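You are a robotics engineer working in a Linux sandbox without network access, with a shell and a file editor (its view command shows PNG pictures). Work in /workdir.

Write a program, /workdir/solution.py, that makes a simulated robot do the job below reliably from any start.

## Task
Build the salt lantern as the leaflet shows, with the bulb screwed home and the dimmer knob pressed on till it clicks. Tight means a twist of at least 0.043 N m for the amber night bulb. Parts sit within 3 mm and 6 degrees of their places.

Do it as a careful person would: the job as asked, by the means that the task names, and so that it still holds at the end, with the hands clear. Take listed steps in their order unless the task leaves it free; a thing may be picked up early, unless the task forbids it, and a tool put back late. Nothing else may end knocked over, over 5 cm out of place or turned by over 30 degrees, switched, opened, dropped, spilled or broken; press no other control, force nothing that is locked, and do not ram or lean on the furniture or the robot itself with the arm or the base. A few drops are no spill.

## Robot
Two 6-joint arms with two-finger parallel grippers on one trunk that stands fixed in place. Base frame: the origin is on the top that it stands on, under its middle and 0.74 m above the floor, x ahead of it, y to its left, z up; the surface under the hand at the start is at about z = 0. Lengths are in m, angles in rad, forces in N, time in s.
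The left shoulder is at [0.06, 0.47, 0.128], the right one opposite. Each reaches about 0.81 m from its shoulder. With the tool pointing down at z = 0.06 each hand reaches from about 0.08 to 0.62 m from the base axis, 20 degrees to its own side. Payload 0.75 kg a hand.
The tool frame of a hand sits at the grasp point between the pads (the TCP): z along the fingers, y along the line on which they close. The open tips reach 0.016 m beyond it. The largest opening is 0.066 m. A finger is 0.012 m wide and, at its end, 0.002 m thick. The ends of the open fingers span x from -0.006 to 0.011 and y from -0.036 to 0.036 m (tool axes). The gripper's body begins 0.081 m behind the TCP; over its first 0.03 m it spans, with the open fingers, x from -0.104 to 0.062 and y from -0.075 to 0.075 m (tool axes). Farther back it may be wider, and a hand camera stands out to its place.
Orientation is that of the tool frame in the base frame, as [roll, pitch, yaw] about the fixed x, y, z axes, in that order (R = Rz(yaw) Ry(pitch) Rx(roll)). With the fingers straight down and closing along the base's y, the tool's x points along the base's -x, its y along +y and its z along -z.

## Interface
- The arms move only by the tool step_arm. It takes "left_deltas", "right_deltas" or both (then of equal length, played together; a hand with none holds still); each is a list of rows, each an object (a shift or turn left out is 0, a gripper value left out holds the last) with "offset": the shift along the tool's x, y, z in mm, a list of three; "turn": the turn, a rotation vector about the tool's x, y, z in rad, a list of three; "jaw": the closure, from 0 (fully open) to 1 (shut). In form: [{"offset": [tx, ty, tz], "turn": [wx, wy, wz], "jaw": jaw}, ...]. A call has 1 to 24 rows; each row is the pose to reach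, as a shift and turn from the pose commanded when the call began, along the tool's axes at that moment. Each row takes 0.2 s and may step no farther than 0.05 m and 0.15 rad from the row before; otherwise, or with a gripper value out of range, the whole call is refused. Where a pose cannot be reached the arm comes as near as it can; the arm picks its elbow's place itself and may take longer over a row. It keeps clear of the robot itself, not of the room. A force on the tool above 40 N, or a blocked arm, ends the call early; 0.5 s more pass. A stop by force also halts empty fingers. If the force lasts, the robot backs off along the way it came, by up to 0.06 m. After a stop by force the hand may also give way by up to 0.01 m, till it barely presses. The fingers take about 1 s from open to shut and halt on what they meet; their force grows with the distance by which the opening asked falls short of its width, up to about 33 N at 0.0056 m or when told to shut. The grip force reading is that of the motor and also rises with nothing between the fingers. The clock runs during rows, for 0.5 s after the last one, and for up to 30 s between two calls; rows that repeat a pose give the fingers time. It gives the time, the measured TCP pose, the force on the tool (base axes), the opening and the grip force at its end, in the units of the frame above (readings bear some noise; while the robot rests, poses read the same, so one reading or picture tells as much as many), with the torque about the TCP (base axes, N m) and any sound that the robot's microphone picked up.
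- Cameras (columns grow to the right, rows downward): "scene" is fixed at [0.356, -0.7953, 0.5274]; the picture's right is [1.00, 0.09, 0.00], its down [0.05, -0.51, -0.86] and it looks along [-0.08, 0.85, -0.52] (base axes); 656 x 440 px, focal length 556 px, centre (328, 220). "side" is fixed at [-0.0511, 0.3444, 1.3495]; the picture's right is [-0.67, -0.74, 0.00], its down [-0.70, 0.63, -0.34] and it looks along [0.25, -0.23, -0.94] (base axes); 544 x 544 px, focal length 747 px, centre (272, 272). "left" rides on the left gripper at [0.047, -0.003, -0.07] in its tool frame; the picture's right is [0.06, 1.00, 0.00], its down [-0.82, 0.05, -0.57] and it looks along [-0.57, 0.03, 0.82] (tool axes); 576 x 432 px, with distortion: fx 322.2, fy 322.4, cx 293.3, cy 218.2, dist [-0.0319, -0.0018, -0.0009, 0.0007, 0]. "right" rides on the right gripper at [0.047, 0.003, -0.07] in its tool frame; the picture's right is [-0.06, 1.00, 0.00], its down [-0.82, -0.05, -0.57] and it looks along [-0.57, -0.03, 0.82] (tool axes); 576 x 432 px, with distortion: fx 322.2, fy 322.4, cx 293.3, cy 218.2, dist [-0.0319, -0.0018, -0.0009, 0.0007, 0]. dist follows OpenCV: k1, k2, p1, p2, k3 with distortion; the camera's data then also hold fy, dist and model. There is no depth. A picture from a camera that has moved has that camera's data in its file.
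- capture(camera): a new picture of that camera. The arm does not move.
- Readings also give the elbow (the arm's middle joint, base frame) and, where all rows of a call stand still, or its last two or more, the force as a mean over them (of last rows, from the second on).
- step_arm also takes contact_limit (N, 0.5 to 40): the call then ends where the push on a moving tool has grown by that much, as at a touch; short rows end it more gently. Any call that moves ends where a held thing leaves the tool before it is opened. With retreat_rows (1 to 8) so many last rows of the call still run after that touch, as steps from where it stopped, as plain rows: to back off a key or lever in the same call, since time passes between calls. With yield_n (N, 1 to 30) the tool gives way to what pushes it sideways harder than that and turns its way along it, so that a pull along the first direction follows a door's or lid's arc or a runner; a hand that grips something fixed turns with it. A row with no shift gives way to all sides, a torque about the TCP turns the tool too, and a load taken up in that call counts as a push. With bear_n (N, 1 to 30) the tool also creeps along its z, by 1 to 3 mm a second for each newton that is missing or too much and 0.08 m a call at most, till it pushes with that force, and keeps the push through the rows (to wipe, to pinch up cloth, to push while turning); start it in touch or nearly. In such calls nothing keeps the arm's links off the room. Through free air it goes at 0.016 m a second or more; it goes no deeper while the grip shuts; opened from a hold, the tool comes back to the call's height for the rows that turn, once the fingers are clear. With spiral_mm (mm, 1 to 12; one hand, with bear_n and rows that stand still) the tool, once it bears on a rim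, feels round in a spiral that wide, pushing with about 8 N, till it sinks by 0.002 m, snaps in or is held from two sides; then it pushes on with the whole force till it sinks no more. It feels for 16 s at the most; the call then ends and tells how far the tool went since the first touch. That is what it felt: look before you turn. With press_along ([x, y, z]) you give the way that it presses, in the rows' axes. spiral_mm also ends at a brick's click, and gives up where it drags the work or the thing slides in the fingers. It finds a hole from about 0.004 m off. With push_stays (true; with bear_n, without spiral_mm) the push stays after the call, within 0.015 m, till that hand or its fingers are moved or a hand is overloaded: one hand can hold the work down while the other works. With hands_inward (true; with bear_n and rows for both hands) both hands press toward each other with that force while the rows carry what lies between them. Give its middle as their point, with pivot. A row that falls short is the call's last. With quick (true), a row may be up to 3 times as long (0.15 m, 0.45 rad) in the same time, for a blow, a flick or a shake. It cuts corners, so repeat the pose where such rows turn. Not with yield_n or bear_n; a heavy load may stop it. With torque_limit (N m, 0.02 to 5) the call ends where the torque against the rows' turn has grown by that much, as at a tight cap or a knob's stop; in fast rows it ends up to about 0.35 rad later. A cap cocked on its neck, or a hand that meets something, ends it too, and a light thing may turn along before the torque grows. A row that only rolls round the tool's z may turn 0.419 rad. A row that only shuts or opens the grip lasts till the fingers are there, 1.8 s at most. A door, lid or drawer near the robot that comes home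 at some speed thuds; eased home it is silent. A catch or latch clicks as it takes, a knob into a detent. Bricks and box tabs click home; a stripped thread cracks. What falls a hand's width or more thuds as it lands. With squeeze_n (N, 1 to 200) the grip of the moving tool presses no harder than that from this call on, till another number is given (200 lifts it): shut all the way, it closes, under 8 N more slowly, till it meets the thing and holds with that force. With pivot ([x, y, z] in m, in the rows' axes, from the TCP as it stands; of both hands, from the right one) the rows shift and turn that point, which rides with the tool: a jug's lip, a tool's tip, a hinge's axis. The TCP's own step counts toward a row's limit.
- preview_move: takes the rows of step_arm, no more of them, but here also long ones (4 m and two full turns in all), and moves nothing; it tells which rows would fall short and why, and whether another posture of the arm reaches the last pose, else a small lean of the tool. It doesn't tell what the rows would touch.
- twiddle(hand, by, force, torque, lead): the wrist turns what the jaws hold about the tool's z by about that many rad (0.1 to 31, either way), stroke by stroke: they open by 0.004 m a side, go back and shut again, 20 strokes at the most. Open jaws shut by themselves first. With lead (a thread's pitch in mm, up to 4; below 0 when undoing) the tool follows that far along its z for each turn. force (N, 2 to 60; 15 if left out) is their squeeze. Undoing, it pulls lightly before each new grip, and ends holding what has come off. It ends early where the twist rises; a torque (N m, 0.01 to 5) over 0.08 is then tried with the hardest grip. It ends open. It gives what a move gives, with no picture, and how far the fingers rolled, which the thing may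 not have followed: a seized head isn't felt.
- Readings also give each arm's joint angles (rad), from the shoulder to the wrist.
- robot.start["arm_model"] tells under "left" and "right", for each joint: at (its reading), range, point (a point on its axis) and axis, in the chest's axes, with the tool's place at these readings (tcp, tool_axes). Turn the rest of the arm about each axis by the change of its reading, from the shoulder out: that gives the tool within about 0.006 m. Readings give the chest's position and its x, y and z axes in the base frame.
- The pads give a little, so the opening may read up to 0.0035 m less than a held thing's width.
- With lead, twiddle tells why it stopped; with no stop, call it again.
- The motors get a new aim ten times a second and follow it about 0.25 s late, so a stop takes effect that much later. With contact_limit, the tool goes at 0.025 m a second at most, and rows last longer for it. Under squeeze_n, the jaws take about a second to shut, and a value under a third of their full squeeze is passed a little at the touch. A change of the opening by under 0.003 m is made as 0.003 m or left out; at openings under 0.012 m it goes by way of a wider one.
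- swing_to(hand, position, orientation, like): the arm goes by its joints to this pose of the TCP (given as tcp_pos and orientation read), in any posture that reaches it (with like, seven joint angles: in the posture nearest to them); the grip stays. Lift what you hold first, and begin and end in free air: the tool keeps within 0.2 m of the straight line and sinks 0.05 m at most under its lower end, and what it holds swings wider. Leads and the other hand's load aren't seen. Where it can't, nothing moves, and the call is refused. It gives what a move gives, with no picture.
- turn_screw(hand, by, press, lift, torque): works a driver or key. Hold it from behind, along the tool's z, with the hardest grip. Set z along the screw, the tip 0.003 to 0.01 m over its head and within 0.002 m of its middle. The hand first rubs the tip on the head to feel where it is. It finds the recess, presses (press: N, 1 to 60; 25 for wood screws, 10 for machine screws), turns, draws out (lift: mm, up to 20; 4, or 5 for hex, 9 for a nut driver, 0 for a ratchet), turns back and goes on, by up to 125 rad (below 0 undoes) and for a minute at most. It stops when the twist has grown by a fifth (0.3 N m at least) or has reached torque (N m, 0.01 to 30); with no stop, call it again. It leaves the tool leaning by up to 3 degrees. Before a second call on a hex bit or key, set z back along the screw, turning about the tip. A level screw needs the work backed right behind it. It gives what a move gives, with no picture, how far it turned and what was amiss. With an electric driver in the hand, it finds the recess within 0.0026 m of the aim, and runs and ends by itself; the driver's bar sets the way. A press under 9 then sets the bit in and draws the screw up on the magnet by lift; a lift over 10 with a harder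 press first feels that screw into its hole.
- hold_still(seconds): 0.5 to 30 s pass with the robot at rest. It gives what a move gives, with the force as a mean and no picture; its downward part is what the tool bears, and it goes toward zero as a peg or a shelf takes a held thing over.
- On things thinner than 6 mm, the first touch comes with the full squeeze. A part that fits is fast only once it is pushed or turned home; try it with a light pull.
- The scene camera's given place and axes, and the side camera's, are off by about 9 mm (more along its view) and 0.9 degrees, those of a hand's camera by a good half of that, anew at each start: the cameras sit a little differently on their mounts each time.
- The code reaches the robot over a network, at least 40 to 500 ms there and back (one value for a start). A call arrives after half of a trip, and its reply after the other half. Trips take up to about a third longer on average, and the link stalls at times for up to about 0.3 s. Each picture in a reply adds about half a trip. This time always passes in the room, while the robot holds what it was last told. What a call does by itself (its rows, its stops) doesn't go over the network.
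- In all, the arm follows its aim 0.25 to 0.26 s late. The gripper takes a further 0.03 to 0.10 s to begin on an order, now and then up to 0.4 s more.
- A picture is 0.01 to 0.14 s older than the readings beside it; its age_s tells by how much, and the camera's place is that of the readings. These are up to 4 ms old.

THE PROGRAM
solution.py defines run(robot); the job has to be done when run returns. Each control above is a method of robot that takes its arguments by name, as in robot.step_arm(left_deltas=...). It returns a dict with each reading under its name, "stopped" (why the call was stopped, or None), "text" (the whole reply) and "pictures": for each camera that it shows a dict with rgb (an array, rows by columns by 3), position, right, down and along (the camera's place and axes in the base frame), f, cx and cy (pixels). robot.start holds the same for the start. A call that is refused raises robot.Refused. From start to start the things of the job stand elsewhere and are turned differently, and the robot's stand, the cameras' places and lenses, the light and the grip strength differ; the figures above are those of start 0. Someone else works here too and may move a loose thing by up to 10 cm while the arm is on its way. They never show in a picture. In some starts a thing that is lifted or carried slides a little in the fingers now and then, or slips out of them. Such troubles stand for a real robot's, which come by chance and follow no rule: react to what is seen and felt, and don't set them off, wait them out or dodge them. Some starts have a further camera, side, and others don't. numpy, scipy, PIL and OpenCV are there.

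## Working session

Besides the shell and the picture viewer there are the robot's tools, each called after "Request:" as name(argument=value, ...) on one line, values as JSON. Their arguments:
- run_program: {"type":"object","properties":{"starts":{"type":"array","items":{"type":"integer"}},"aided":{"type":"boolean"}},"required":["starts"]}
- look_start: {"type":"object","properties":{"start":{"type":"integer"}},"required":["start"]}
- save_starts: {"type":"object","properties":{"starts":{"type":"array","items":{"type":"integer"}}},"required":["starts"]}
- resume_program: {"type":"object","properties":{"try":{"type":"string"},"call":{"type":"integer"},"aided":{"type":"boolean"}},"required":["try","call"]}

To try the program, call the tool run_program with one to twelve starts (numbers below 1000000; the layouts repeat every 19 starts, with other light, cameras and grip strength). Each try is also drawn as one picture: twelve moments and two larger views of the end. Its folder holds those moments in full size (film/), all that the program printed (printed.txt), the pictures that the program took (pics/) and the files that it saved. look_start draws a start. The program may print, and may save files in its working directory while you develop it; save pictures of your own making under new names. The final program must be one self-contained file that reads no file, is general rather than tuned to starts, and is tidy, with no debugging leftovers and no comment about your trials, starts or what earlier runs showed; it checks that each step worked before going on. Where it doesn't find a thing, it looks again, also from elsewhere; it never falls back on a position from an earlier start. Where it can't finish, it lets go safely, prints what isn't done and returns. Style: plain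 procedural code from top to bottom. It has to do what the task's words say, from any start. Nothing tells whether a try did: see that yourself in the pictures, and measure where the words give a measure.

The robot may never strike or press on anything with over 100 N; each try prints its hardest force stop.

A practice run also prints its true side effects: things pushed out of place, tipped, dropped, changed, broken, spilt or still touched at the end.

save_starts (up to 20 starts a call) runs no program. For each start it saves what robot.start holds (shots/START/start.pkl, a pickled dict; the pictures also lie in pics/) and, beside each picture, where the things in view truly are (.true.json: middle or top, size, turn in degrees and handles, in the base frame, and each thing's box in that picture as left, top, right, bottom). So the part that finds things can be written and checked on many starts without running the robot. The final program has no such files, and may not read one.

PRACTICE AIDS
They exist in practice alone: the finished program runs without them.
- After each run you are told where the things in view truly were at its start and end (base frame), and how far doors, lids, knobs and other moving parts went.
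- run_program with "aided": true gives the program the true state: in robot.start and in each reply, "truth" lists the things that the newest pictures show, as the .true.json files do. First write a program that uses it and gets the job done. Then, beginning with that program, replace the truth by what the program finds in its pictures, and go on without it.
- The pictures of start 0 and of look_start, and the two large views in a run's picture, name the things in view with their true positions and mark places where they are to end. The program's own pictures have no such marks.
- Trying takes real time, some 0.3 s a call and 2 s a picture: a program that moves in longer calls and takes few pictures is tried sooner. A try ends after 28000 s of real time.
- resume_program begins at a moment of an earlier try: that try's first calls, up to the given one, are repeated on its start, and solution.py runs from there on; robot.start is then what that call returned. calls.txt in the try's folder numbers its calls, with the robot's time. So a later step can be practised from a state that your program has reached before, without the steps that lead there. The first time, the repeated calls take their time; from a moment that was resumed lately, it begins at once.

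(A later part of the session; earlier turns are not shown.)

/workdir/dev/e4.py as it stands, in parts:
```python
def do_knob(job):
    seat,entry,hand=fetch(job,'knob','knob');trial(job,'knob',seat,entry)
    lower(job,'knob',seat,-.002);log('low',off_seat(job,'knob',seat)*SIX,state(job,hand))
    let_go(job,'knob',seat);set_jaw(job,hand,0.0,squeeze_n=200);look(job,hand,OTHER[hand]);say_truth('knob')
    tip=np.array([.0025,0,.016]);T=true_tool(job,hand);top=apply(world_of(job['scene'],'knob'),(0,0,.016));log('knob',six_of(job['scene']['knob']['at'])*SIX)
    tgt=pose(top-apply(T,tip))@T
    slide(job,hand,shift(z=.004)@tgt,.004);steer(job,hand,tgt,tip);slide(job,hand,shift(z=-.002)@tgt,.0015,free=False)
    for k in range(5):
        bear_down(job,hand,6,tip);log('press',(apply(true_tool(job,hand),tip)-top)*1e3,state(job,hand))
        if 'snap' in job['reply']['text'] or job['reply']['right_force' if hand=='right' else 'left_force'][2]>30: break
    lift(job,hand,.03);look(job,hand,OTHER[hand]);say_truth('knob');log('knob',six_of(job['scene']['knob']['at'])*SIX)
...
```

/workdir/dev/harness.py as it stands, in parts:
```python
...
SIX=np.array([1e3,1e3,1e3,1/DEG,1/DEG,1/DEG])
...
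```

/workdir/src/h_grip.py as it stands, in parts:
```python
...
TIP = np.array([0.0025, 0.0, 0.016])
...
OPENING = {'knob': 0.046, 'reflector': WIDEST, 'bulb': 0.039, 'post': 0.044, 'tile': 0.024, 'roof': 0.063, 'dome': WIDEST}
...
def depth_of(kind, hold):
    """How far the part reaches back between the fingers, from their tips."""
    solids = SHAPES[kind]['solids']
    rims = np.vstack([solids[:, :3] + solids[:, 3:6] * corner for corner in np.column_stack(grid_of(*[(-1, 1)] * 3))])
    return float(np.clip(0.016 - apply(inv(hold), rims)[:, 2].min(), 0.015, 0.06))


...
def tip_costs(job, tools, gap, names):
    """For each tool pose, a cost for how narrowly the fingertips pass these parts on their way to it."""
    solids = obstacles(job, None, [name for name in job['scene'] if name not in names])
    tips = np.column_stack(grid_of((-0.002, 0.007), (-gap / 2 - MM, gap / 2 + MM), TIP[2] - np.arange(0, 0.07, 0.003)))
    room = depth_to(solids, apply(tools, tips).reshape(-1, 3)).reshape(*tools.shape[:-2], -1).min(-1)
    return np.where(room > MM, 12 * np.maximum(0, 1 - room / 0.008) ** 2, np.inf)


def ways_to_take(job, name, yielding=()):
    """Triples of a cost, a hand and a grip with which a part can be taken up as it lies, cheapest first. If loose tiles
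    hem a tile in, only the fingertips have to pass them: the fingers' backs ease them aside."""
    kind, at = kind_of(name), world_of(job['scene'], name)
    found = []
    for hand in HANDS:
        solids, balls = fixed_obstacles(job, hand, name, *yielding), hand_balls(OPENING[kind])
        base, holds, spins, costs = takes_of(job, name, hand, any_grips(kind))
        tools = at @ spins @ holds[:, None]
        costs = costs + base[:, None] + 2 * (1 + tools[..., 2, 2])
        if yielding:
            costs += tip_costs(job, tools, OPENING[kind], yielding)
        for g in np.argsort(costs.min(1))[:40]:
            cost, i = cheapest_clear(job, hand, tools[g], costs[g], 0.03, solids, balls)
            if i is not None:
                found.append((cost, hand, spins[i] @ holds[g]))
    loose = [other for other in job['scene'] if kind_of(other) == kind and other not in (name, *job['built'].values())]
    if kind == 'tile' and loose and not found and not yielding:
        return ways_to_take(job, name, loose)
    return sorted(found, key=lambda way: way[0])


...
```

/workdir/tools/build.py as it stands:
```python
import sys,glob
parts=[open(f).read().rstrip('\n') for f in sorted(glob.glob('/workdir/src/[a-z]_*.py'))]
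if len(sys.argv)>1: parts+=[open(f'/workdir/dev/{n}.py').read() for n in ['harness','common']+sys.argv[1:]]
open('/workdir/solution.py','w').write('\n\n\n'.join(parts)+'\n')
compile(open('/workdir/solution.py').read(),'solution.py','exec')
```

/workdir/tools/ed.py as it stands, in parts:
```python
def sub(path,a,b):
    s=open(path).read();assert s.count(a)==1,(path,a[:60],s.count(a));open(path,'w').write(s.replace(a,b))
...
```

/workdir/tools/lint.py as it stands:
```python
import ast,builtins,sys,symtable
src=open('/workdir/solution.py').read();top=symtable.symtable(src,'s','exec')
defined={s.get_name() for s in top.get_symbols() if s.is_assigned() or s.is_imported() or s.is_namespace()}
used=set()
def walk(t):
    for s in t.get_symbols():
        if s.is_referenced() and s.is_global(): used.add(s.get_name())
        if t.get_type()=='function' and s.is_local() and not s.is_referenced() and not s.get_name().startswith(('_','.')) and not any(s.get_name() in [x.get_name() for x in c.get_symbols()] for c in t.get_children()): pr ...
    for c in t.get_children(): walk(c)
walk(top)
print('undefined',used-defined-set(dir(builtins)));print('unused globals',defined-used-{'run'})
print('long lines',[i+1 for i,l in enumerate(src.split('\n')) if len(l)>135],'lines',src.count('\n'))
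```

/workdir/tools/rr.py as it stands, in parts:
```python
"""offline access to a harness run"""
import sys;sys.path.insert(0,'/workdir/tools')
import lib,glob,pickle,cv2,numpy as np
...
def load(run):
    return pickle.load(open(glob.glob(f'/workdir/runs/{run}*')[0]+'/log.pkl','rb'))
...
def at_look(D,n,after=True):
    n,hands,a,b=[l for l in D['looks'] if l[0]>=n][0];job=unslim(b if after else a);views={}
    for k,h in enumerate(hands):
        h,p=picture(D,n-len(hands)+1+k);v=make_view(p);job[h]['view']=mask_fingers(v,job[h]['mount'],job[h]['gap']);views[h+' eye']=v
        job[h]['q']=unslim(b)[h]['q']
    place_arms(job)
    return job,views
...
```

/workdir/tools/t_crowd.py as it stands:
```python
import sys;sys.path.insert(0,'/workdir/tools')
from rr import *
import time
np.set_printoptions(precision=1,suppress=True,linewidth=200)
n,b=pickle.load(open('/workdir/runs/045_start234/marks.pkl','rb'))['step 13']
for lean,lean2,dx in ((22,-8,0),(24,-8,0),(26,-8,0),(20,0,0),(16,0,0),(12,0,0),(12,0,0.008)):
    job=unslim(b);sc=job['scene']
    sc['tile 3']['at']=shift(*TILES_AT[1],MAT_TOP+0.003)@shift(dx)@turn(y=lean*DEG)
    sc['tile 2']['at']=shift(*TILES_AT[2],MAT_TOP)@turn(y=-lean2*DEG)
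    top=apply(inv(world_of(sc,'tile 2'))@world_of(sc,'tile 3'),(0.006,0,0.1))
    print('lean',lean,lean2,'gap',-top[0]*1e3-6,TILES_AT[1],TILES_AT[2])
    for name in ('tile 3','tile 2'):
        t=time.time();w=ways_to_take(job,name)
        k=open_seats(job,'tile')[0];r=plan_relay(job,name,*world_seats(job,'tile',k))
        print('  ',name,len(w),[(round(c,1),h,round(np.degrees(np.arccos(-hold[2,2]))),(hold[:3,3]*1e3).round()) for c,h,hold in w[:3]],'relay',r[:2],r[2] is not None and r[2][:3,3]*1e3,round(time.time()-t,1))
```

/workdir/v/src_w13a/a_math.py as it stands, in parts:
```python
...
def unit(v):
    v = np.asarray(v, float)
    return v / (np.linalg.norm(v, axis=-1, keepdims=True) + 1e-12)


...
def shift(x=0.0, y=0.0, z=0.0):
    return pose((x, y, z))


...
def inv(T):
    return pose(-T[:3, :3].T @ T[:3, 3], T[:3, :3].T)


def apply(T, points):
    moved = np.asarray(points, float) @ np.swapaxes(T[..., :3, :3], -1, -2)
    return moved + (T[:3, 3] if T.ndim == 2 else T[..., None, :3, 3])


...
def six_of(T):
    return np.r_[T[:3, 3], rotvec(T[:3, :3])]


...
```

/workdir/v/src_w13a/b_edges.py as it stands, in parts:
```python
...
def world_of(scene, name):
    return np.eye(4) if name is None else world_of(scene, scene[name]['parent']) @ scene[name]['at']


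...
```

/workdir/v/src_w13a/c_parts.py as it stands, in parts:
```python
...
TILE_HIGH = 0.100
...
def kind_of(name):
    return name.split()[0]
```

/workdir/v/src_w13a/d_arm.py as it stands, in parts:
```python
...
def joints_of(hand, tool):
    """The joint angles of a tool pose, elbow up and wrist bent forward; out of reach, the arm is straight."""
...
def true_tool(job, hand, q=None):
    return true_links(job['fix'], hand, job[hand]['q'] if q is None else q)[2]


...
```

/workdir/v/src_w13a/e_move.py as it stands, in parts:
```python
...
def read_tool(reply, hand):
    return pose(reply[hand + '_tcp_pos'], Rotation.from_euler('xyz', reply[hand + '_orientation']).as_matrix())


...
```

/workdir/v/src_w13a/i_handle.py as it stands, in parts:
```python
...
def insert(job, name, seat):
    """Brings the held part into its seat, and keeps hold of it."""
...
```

```bash
cd /workdir; cut -c1-230 runs/046_start234/log.txt | head -70
```

```text
[437] MARK step 1 cpu 0.85 wall 778.38
[452] PICK tile 2 left tilt -60 z 65
[456]    eye tile 2 [ 0.5  0.6  0.  -0.4 -0.8  0.4] 0.93/30
[458]    eye tile 2 [ 0.1  0.9 -0.  -0.9 -0.3  0. ] 0.97/34
[459] SAYS step_arm stopped in row 16 (left hand): the force on the tool passed its limit at 44 N (the readings are from after the stop); the commanded pose is now the measured one stopped in row 16 (left hand): the force on the t
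[461] SETBACK tile the fingers did not get hold of the tile
[461] MARK step 2 cpu 25.80 wall 843.31
[461] PICK tile 2 left tilt -60 z 55
[465]    eye tile 2 [ 0.1  0.8  0.  -1.1 -0.3  0.1] 0.90/29
[467]    eye tile 2 [-0.2  0.9 -1.  -0.5  0.3 -0.1] 0.97/34
[468] SAYS step_arm stopped in row 15 (left hand): the force on the tool passed its limit at 46 N (the readings are from after the stop); the commanded pose is now the measured one stopped in row 15 (left hand): the force on the t
[470] SETBACK tile the fingers did not get hold of the tile
[470] MARK step 3 cpu 36.76 wall 872.76
[470] PICK tile 2 left tilt 60 z 65
[475]    eye tile 2 [ 0.4 -0.7 -0.6  0.4  0.3 -0.8] 0.91/65
[477]    eye tile 2 [-0.2 -0.5 -0.3  0.7  0.1  0.1] 0.93/67
[478] SAYS step_arm stopped in row 15 (left hand): the force on the tool passed its limit at 41 N (the readings are from after the stop); the commanded pose is now the measured one stopped in row 15 (left hand): the force on the t
[480] SETBACK tile the fingers did not get hold of the tile
[480] MARK step 4 cpu 43.80 wall 896.99
[480] PICK tile 2 left tilt -60 z 65
[485]    eye tile 2 [ 0.3  0.7  0.  -1.  -0.9  0.2] 0.87/30
[487]    eye tile 2 [-0.1  0.4 -0.4 -0.3  0.1 -0.1] 0.94/34
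[488] SAYS step_arm stopped in row 15 (left hand): the force on the tool passed its limit at 49 N (the readings are from after the stop); the commanded pose is now the measured one stopped in row 15 (left hand): the force on the t
[490] SETBACK tile the fingers did not get hold of the tile
[490] MARK step 5 cpu 51.15 wall 921.76
[490] PICK tile 2 left tilt -60 z 55
[494]    eye tile 2 [-0.   0.4  0.  -0.5 -0.3 -0. ] 1.00/30
[496]    eye tile 2 [-0.1  0.1 -0.4 -0.3  0.4 -0.1] 1.00/33
[497] SAYS step_arm stopped in row 15 (left hand): the force on the tool passed its limit at 45 N (the readings are from after the stop); the commanded pose is now the measured one stopped in row 15 (left hand): the force on the t
[499] SETBACK tile the fingers did not get hold of the tile
[499] MARK step 6 cpu 55.66 wall 939.68
[499] PICK tile 2 left tilt 60 z 65
[504]    eye tile 2 [ 0.3 -1.1 -0.3  1.7  0.2 -0.5] 0.89/65
[506]    eye tile 2 [-0.1 -0.7  1.1  0.4 -0.1  0.1] 0.92/65
[507] SAYS step_arm stopped in row 15 (left hand): the force on the tool passed its limit at 42 N (the readings are from after the stop); the commanded pose is now the measured one stopped in row 15 (left hand): the force on the t
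[509] SETBACK tile the fingers did not get hold of the tile
[509] MARK step 7 cpu 62.20 wall 964.39
[509] PICK tile 2 left tilt -60 z 65
[514]    eye tile 2 [ 0.1  0.8  0.  -1.2 -0.9  0.1] 0.87/30
[516]    eye tile 2 [ 0.   0.5 -0.6 -0.2  0.2 -0. ] 1.00/33
[517] SAYS step_arm stopped in row 15 (left hand): the force on the tool passed its limit at 46 N (the readings are from after the stop); the commanded pose is now the measured one stopped in row 15 (left hand): the force on the t
[519] SETBACK tile the fingers did not get hold of the tile
[524] CHECKED ['post 0'] [(True, 0.87, 126)]
[524] MARK step 8 cpu 70.05 wall 998.00
[526] PICK tile 2 left tilt -60 z 55
[530]    eye tile 2 [ 0.1  0.3  0.  -0.4 -0.4  0.1] 1.00/30
[532]    eye tile 2 [-0.2 -0.  -0.1 -0.2  0.3 -0.1] 1.00/33
[533] SAYS step_arm stopped in row 15 (left hand): the force on the tool passed its limit at 47 N (the readings are from after the stop); the commanded pose is now the measured one stopped in row 15 (left hand): the force on the t
[535] SETBACK tile the fingers did not get hold of the tile
[535] MARK step 9 cpu 78.61 wall 1030.57
[535] PICK tile 2 left tilt 60 z 65
[540]    eye tile 2 [ 0.1 -1.   0.3  1.3  0.2  0. ] 0.89/65
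[542]    eye tile 2 [-0.1 -0.5  0.1  0.4  0.  -0. ] 0.91/67
[543] SAYS step_arm stopped in row 15 (left hand): the force on the tool passed its limit at 42 N (the readings are from after the stop); the commanded pose is now the measured one stopped in row 15 (left hand): the force on the t
[545] SETBACK tile the fingers did not get hold of the tile
[548] END cpu 83.55
```

```bash
cd /workdir; cat > tools/t_w.py <<'EOF'
import sys;sys.path.insert(0,'/workdir/tools')
from rr import *
np.set_printoptions(precision=1,suppress=True,linewidth=200)
D=load('046_start234')
for n in (458,467,477):
    job,views=at_look(D,n);sc=job['scene']
    for t in ('tile 2','tile 3'):
        if t in sc: print(n,t,six_of(sc[t]['at'])*SIX,sc[t]['support'],sc[t]['count'],sc[t]['missing'])
    c=[c for c in D['calls'] if c[0]==n+1][0];print(len(c[2]['left_deltas']),c[3]['left_force'],c[3]['text'][-400:].replace('\n',' | ')[:0])
    q=joints_of('left',read_tool(c[3],'left'))
    for t in ('tile 2','tile 3'):
        print('  tip before',apply(inv(world_of(sc,t))@true_tool(job,'left'),TIP)*1e3,'after',apply(inv(world_of(sc,t))@true_tool(job,'left',q),TIP)*1e3)
EOF
python3 tools/t_w.py; python3 tools/rr.py 046_start234 446 456 458 477 -c 2 -s 1.3; sed -n '/^def glide/,/^def slide/p' src/e_move.py; grep -n "TILES_AT\|RACK" src/c_parts.py
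```

```text
458 tile 2 [ -27.8  174.5   14.4  -43.8    3.3 -174.5] 0.9705882352941176 34 False
458 tile 3 [  33.9  124.2   62.    -9.6 -122.5 -120.6] 0.948051948051948 77 False
16 [-1.0, 0.6, 0.5] 
  tip before [  0.9 -68.   85.8] after [ -0.6 -41.8  73.1]
  tip before [ 24.7  28.6 115.1] after [27.7 14.7 89.7]
467 tile 2 [-28.2 172.9  13.4  43.8  -5.6 174.1] 0.9705882352941176 34 False
467 tile 3 [  34.1  122.2   63.3   -9.7 -123.5 -119.9] 0.9210526315789473 76 False
22 [-1.0, 0.2, -0.4] 
  tip before [ -0.2 -66.7  85.6] after [ -0.9 -46.3  74.9]
  tip before [ 23.7  28.7 111.5] after [26.9 16.5 92.1]
477 tile 2 [-28.9 174.2  12.8  43.1  -3.5 173.9] 0.9253731343283582 67 False
477 tile 3 [  33.   117.    62.2  -10.5 -124.5 -120.1] 0.9555555555555556 45 False
15 [-3.5, 1.6, 4.2] 
  tip before [ -0.3 -64.2  88.9] after [ -1.1 -40.3  74. ]
  tip before [ 24.3  31.9 116.4] after [28.4 15.7 93.7]
def glide(job, hand, goals, stride=0.03, rest=1, free=True, **options):
    """Goes through these readings, making up for the joints' friction. In free air it learns the lags at the end."""
    arm = job[hand]
    at, aims, way, lag = arm['q'], [arm['aim']], np.zeros(6), arm['q'] - arm['aim']
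    for goal in goals:
        moves = np.abs(goal - at) > 0.8e-3
        way = np.where(moves, np.sign(goal - at), way)
        lag = np.where(moves, np.where(way > 0, arm['lags'][1], arm['lags'][0]), lag)
        bend = np.clip((min(at[2], goal[2]) - 0.3) / 0.6, 0.35, 1)
        steps = in_steps(hand, at, goal, min(stride, 0.03 * bend)) - lag
        aims += list(in_steps(hand, aims[-1], steps[0], 0.045)) + list(steps[1:])
        at = goal
    last = aims.pop()
    if len(aims) > 1 and np.abs(aims[1] - aims[0]).max() > 0.02:
        aims[1:1] = [aims[0] + part * (aims[1] - aims[0]) for part in (0.15, 0.5)]
    if np.abs(last - aims[-1]).max() > 0.02:
        aims += [last + part * (aims[-1] - last) for part in (0.4, 0.12)]
    done = send(job, hand, aims[1:] + [last] * (1 + rest), **options)
    if done and free:
        if np.abs(arm['q'] - arm['aim']).max() > 0.08:
            lose_aim(job, hand)
            return False
        arm['lags'] += 0.55 * (arm['q'] - arm['aim'] - arm['lags']) * np.array([way < 0, way > 0])
    return done


def slide(job, hand, target, stride=0.01, **options):
7:RACK_TOP = 0.021
19:TILES_AT = [(x, 0.175) for x in (-0.075, -0.025, 0.025, 0.075)]
25:    return shape([pit(rectangle(0, 0, 0.280, 0.840), MAT_TOP), circle(*STAND_AT, RACK_TOP, 0.0073, 12)]
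26:                 + [prism(rectangle(*b), MAT_TOP, RACK_TOP, 4 * MM, False) for b in blocks]
27:                 + [pit(rectangle(*at, 0.0294, 0.0294), RACK_TOP, 4 * MM) for at in POSTS_AT],
28:                 [block(*b, 0, RACK_TOP) for b in blocks] + [block(0, 0, 0.280, 0.840, 0, MAT_TOP)])
```

View /workdir/v/a.png

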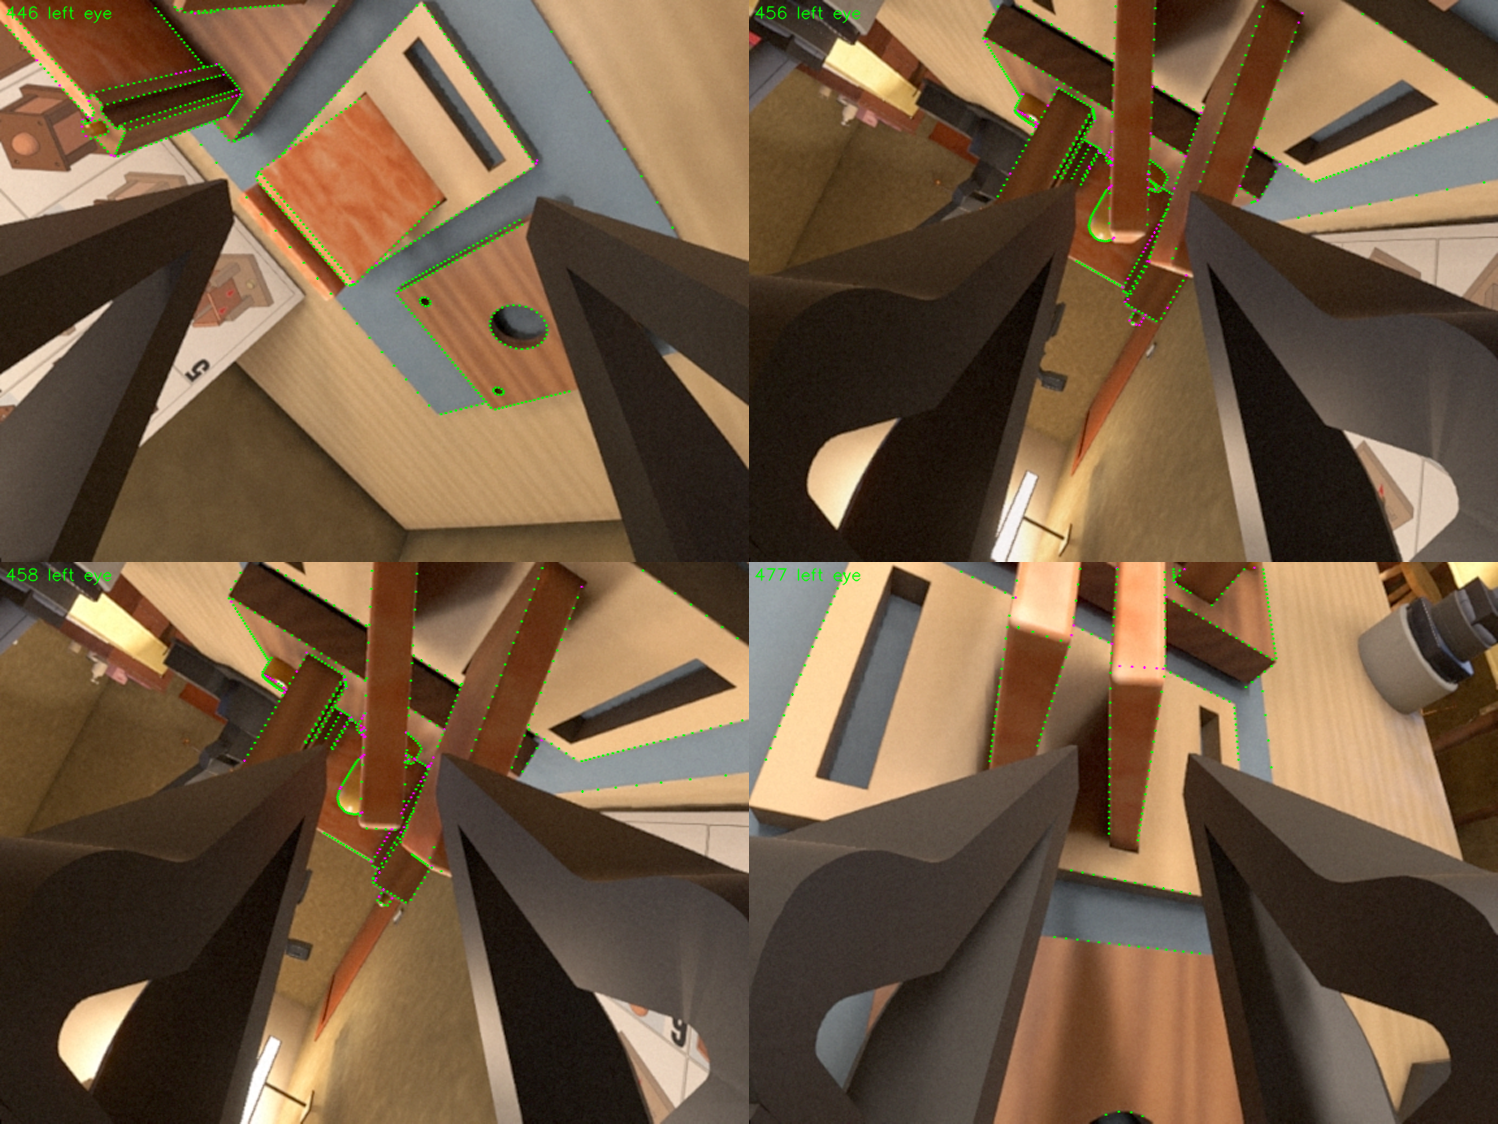

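```bash
cd /workdir; python3 - <<'EOF'
import sys;sys.path.insert(0,'tools')
from ed import *
sub('src/h_grip.py','''def ways_to_take(job, name, yielding=()):
    """Triples of a cost, a hand and a grip with which a part can be taken up as it lies, cheapest first. If loose tiles
    hem a tile in, only the fingertips have to pass them: the fingers' backs ease them aside."""
''','''def leaning_toward(job, name):
    """The loose tiles that lean toward this one."""
    middles = {other: world_of(job['scene'], other) @ shift(z=TILE_HIGH / 2) for other in job['scene']
               if kind_of(other) == 'tile' and other not in job['built'].values()}
    return [other for other, at in middles.items()
            if abs(at[2, 0]) < 0.7 and at[2, 0] * at[:2, 0] @ unit((at - middles[name])[:2, 3]) > 0.05]


def ways_to_take(job, name, yielding=()):
    """Triples of a cost, a hand and a grip with which a part can be taken up as it lies, cheapest first. If a tile is
    hemmed in by one that leans toward it, only the fingertips have to pass that: the fingers' backs ease it upright."""
''')
sub('src/h_grip.py','''    loose = [other for other in job['scene'] if kind_of(other) == kind and other not in (name, *job['built'].values())]
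    if kind == 'tile' and loose and not found and not yielding:
        return ways_to_take(job, name, loose)
''','''    if kind == 'tile' and not found and not yielding and leaning_toward(job, name):
        return ways_to_take(job, name, leaning_toward(job, name))
''')
sub('src/h_grip.py',"costs += tip_costs(job, tools, OPENING[kind], yielding)","costs += tip_costs(job, tools, OPENING[kind], yielding) + [[100 * depth_of(kind, hold)] for hold in holds]")
EOF
sed -i 's/for lean,lean2,dx in .*/for lean,lean2,dx in ((24,-8,0),(26,-8,0),(20,0,0)):/' tools/t_crowd.py; python3 tools/t_crowd.py; grep -n "put off" src/*.py; python3 tools/build.py lay full e12
```

```text
lean 24 -8 gap 10.59961698262892 (-0.025, 0.175) (0.025, 0.175)
   tile 3 0 [] relay (inf, None) False 0.2
   tile 2 20 [(np.float64(5.9), 'left', 0, array([ 0., -2., 88.])), (np.float64(5.9), 'left', 0, array([ 0.,  2., 88.])), (np.float64(5.9), 'left', 60, array([-0., 32., 71.]))] relay (np.float64(14.187273881222739), 'left') [ 0. -2. 88.] 4.2
lean 26 -8 gap 7.322884204693089 (-0.025, 0.175) (0.025, 0.175)
   tile 3 0 [] relay (inf, None) False 0.2
   tile 2 17 [(np.float64(9.3), 'left', 60, array([-0., 32., 71.])), (np.float64(10.9), 'left', 60, array([-0., 15., 61.])), (np.float64(11.3), 'left', 0, array([ 0., -2., 88.]))] relay (np.float64(18.55893011263311), 'left') [-0.  31.9 70.7] 2.4
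lean 20 0 gap 4.159829942717662 (-0.025, 0.175) (0.025, 0.175)
   tile 3 0 [] relay (inf, None) False 0.2
   tile 2 2 [(np.float64(10.1), 'left', 60, array([-0., 32., 71.])), (np.float64(11.8), 'left', 60, array([-0., 15., 61.]))] relay (np.float64(19.85141442038215), 'left') [-0.  31.9 70.7] 3.7
src/f_see.py:368:           'watched from': {}, 'looked from': [], 'failed grips': [], 'put off': [], 'meant for': 0,
src/j_steps.py:57:    names = [name for name in names if name not in job['put off']] or names
src/j_steps.py:74:        job['put off'].append(name)
```

```bash
cd /workdir; python3 - <<'EOF'
import sys;sys.path.insert(0,'tools')
from ed import *
sub('src/j_steps.py',"    names = [name for name in names if name not in job['put off']] or names\n","    names = [name for name in names if job['put off'].count(name) == min(map(job['put off'].count, names))]\n")
EOF
python3 tools/build.py lay full e12
```

```text
(no output)
```

Request:
resume_program(try="044_start234", call=437, aided=true)

```text
start 234: the program ran to its end; ended at 1473 s after 200 calls; force stops 0; side effects: none; picture: runs/047_start234/film.png
truly, at the start (base frame, m): lantern plinth middle [0.332, 0.053, 0.034], turned -91.0 degrees; brass reflector middle [0.216, -0.159, 0.012], turned 176.0 degrees; grooved post middle [0.363, -0.097, 0.069], turned -91.0 degrees; grooved post middle [0.362, -0.167, 0.069], turned -91.0 degrees; grooved post middle [0.433, -0.098, 0.069], turned -91.0 degrees; grooved post middle [0.432, -0.168, 0.069], turned -91.0 degrees; salt tile middle [0.278, 0.229, 0.056], turned -91.0 degrees; salt tile middle [0.328, 0.228, 0.056], turned -91.0 degrees; salt tile middle [0.378, 0.228, 0.056], turned -91.0 degrees; salt tile middle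 [0.428, 0.227, 0.056], turned -91.0 degrees; lantern roof middle [0.335, 0.388, 0.026], turned -91.0 degrees; salt dome middle [0.195, -0.256, 0.025], turned 61.0 degrees; amber night bulb middle [0.417, -0.353, 0.019], turned -143.0 degrees; brass dimmer knob middle [0.372, -0.336, 0.014], turned 54.0 degrees; project board middle [0.35, 0.053, 0.011], turned -91.0 degrees; lantern leaflet middle [0.616, 0.064, 0.133], turned -92.0 degrees
truly, at the end (base frame, m): lantern plinth middle [0.332, 0.054, 0.034], turned -91.0 degrees; brass reflector middle [0.349, 0.054, 0.042], turned -4.0 degrees; grooved post middle [0.404, 0.108, 0.085], turned -1.0 degrees; grooved post middle [0.297, 0.109, 0.085], turned 89.0 degrees; grooved post middle [0.295, 0.001, 0.085], turned 179.0 degrees; grooved post middle [0.403, 0.0, 0.085], turned -90.0 degrees; salt tile middle [0.348, -0.002, 0.086], turned 179.0 degrees; salt tile middle [0.294, 0.055, 0.086], turned -91.0 degrees; salt tile middle [0.351, 0.111, 0.086], turned 179.0 degrees; salt tile middle [0.406, 0.053, 0.086], turned -90.0 degrees; lantern roof middle [0.35, 0.055, 0.144], turned 89.0 degrees; salt dome middle [0.35, 0.054, 0.163], turned -77.0 degrees; amber night bulb middle [0.35, 0.054, 0.078], turned 35.0 degrees; brass dimmer knob middle [0.254, 0.055, 0.044], turned 159.0 degrees; tray middle [0.306, -0.8, 0.018], turned -90.0 degrees
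Setback: the tile seems to lie where the hands cannot take it.
The lantern is built.
```

```bash
cd /workdir; cut -c1-200 runs/047_start234/log.txt | head -50; python3 tools/build.py; python3 tools/lint.py 2>&1 | tail -8 | cut -c1-400; cp solution.py v/clean_w14a.py
```

```text
[437] MARK step 1 cpu 0.32 wall 2.03
[452] SETBACK tile the tile seems to lie where the hands cannot take it
[452] MARK step 2 cpu 17.68 wall 38.70
[460] PICK tile 3 left tilt -60 z 65
[464]    eye tile 3 [ 0.5 -0.1  0.   0.1 -1.2  0.4] 0.93/29
[466]    eye tile 3 [ 0.5  0.2 -1.  -0.  -0.7  0.4] 0.94/34
[469]    got [0.3 0.  0.5] F [-0.9  1.7  3.8] gap 11.5
[471]    look  off  slip [-1.6  0.1 -0.4 -0.1  1.1  0.3] 0.96/23
[474] look ('left',) [False] tile3:1.00/24
[474]    look  off  slip [-2.6 -0.   0.1 -0.1  1.1  0.1] 1.00/24
[474] PICK tile 3 right tilt -75 z 58
[479]    eye tile 3 [ 0.1 -4.4 -0.   1.3 -0.1  0.1] 0.98/42
[481]    eye tile 3 [-0.1 -1.9  0.8  0.5 -0.   0.1] 0.98/44
[483]    eye tile 3 [ 0.  -0.6 -0.1 -0.3  0.  -0. ] 0.98/42
[486]    got [ 0.9  0.  -0.1] F [-0.7 -3.7  0.1] gap 11.5
[489]    look  off  slip [ 0.1 -0.2 -2.5 -0.2  1.2  0. ] 0.74/31
[493]    look  off  slip [ 0.4 -0.1 -2.8 -0.1  1.2 -0. ] 0.94/31
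[493] PICK tile 3 left tilt 0 z 56
[497]    eye tile 3 [ 0.3  0.7 -3.8  0.1  0.2  0.1] 0.90/59
[499]    eye tile 3 [ 0.1 -1.3 -1.4  1.3  0.1  0.1] 0.98/62
[501]    eye tile 3 [-0.   0.5  0.5  0.4  0.  -0.1] 0.97/59
[504]    got [0.7 0.  0.6] F [0.8 0.3 2.5] gap 11.5
[507]    look  off  slip [ 3.1  0.  -4.4  0.1 -2.6 -0.1] 0.97/30
[509] MARK tile 3 held cpu 39.52 wall 156.07
[512]    carry off [-0.7 -0.2  0.3  0.1  0.2 -0.1] F [-0.5  1.2 -4.1] gap 11.5
[513]    carry off [ 0.7  1.1 -1.9  0.2 -0.5 -0.2] F [-3.   3.3 -4.1] gap 11.5
[515] look ('left', 'right') [False, True] board:0.96/77 post0:0.21/53 post2:0.65/143 plinth:0.86/58 tile3:0.90/136 tile2:0.19/164
[515]    look  off [ 1.4  0.1 -0.9 -1.  -0.8 -0.2] slip [ 3.4  0.1 -4.8 -0.1 -3.9 -0.1] 0.90/136
[516]    carry off [-0.2 -0.3 -0.5 -0.2  0.2 -0.1] F [-2.4  2.4 -2.5] gap 11.5
[518]    look  off [-0.4 -0.6 -0.2 -0.2  0.1 -0.1] slip [ 3.2  0.1 -4.9 -0.1 -3.9 -0.1] 0.89/131
[518] ENTER tile 3 True 8.05
[520]    carry off [-0.8  0.1 -0.2  0.2  0.1 -0.1] F [-0.2 -0.3 -0.5] gap 11.5
[521]    carry off [-0.7 -0.1  1.6  0.1 -0.1  0.3] F [-0.7 -0.2  5.2] gap 11.5
[523] look ('left', 'right') [False, True] board:0.95/19 post2:0.73/30 plinth:0.86/36 tile3:0.89/74 tile2:0.35/55
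[523]    look  off [-0.6  0.5  1.3 -0.2 -0.   0.4] slip [ 3.9  0.1 -5.3 -0.1 -4.2 -0. ] 0.89/74
[523] MARK tile 3 in cpu 40.99 wall 191.74
[527] BUILT tile 3 2 [ 1.7 -0.9 -0.3  0.6 -0.5 -0. ] 0.93/133
[531] CHECKED ['post 0'] [(True, 0.84, 127)]
[531] MARK step 3 cpu 43.15 wall 204.69
[540] PICK tile 2 left tilt 0 z 56
[543]    eye tile 2 [-0.1 -1.3 -1.5  0.2 -0.   0.3] 1.00/60
[545]    eye tile 2 [ 0.  -0.9 -0.3 -0.4  0.1  0. ] 0.98/60
[548]    got [-0.3  0.  -0.7] F [1.  0.  5.6] gap 11.5
[550]    look  off  slip [ 0.1  0.1 -1.2  0.4 -0.1 -0.2] 0.84/37
[550] MARK tile 2 held cpu 51.79 wall 239.20
[555]    carry off [-0.  -1.   0.9 -0.2 -0.1 -0. ] F [-1.5  1.1 -4.3] gap 11.5
[556]    carry off [ 0.4  0.2 -0.6  0.1 -0.2 -0.1] F [-0.3  1.8 -1.2] gap 11.5
[558]    look  off [ 0.1  1.8 -2.3  0.5 -0.4 -0.3] slip [ 1.1 -0.   0.6  0.1  0.3 -0. ] 0.84/142
[559]    carry off [ 1.3 -0.4 -5.8 -0.7 -0.5 -0. ] F [ 2.3 -4.3 -1.2] gap 11.5
[560]    carry off [ 0.1  0.  -2.3 -0.  -0.1 -0.1] F [-2.2  3.5 -3.7] gap 11.5
unused plan_raising finish
unused shove side
unused open_seats job
unused make_room name
unused make_room middle
undefined set()
unused globals set()
long lines [] lines 2940
```

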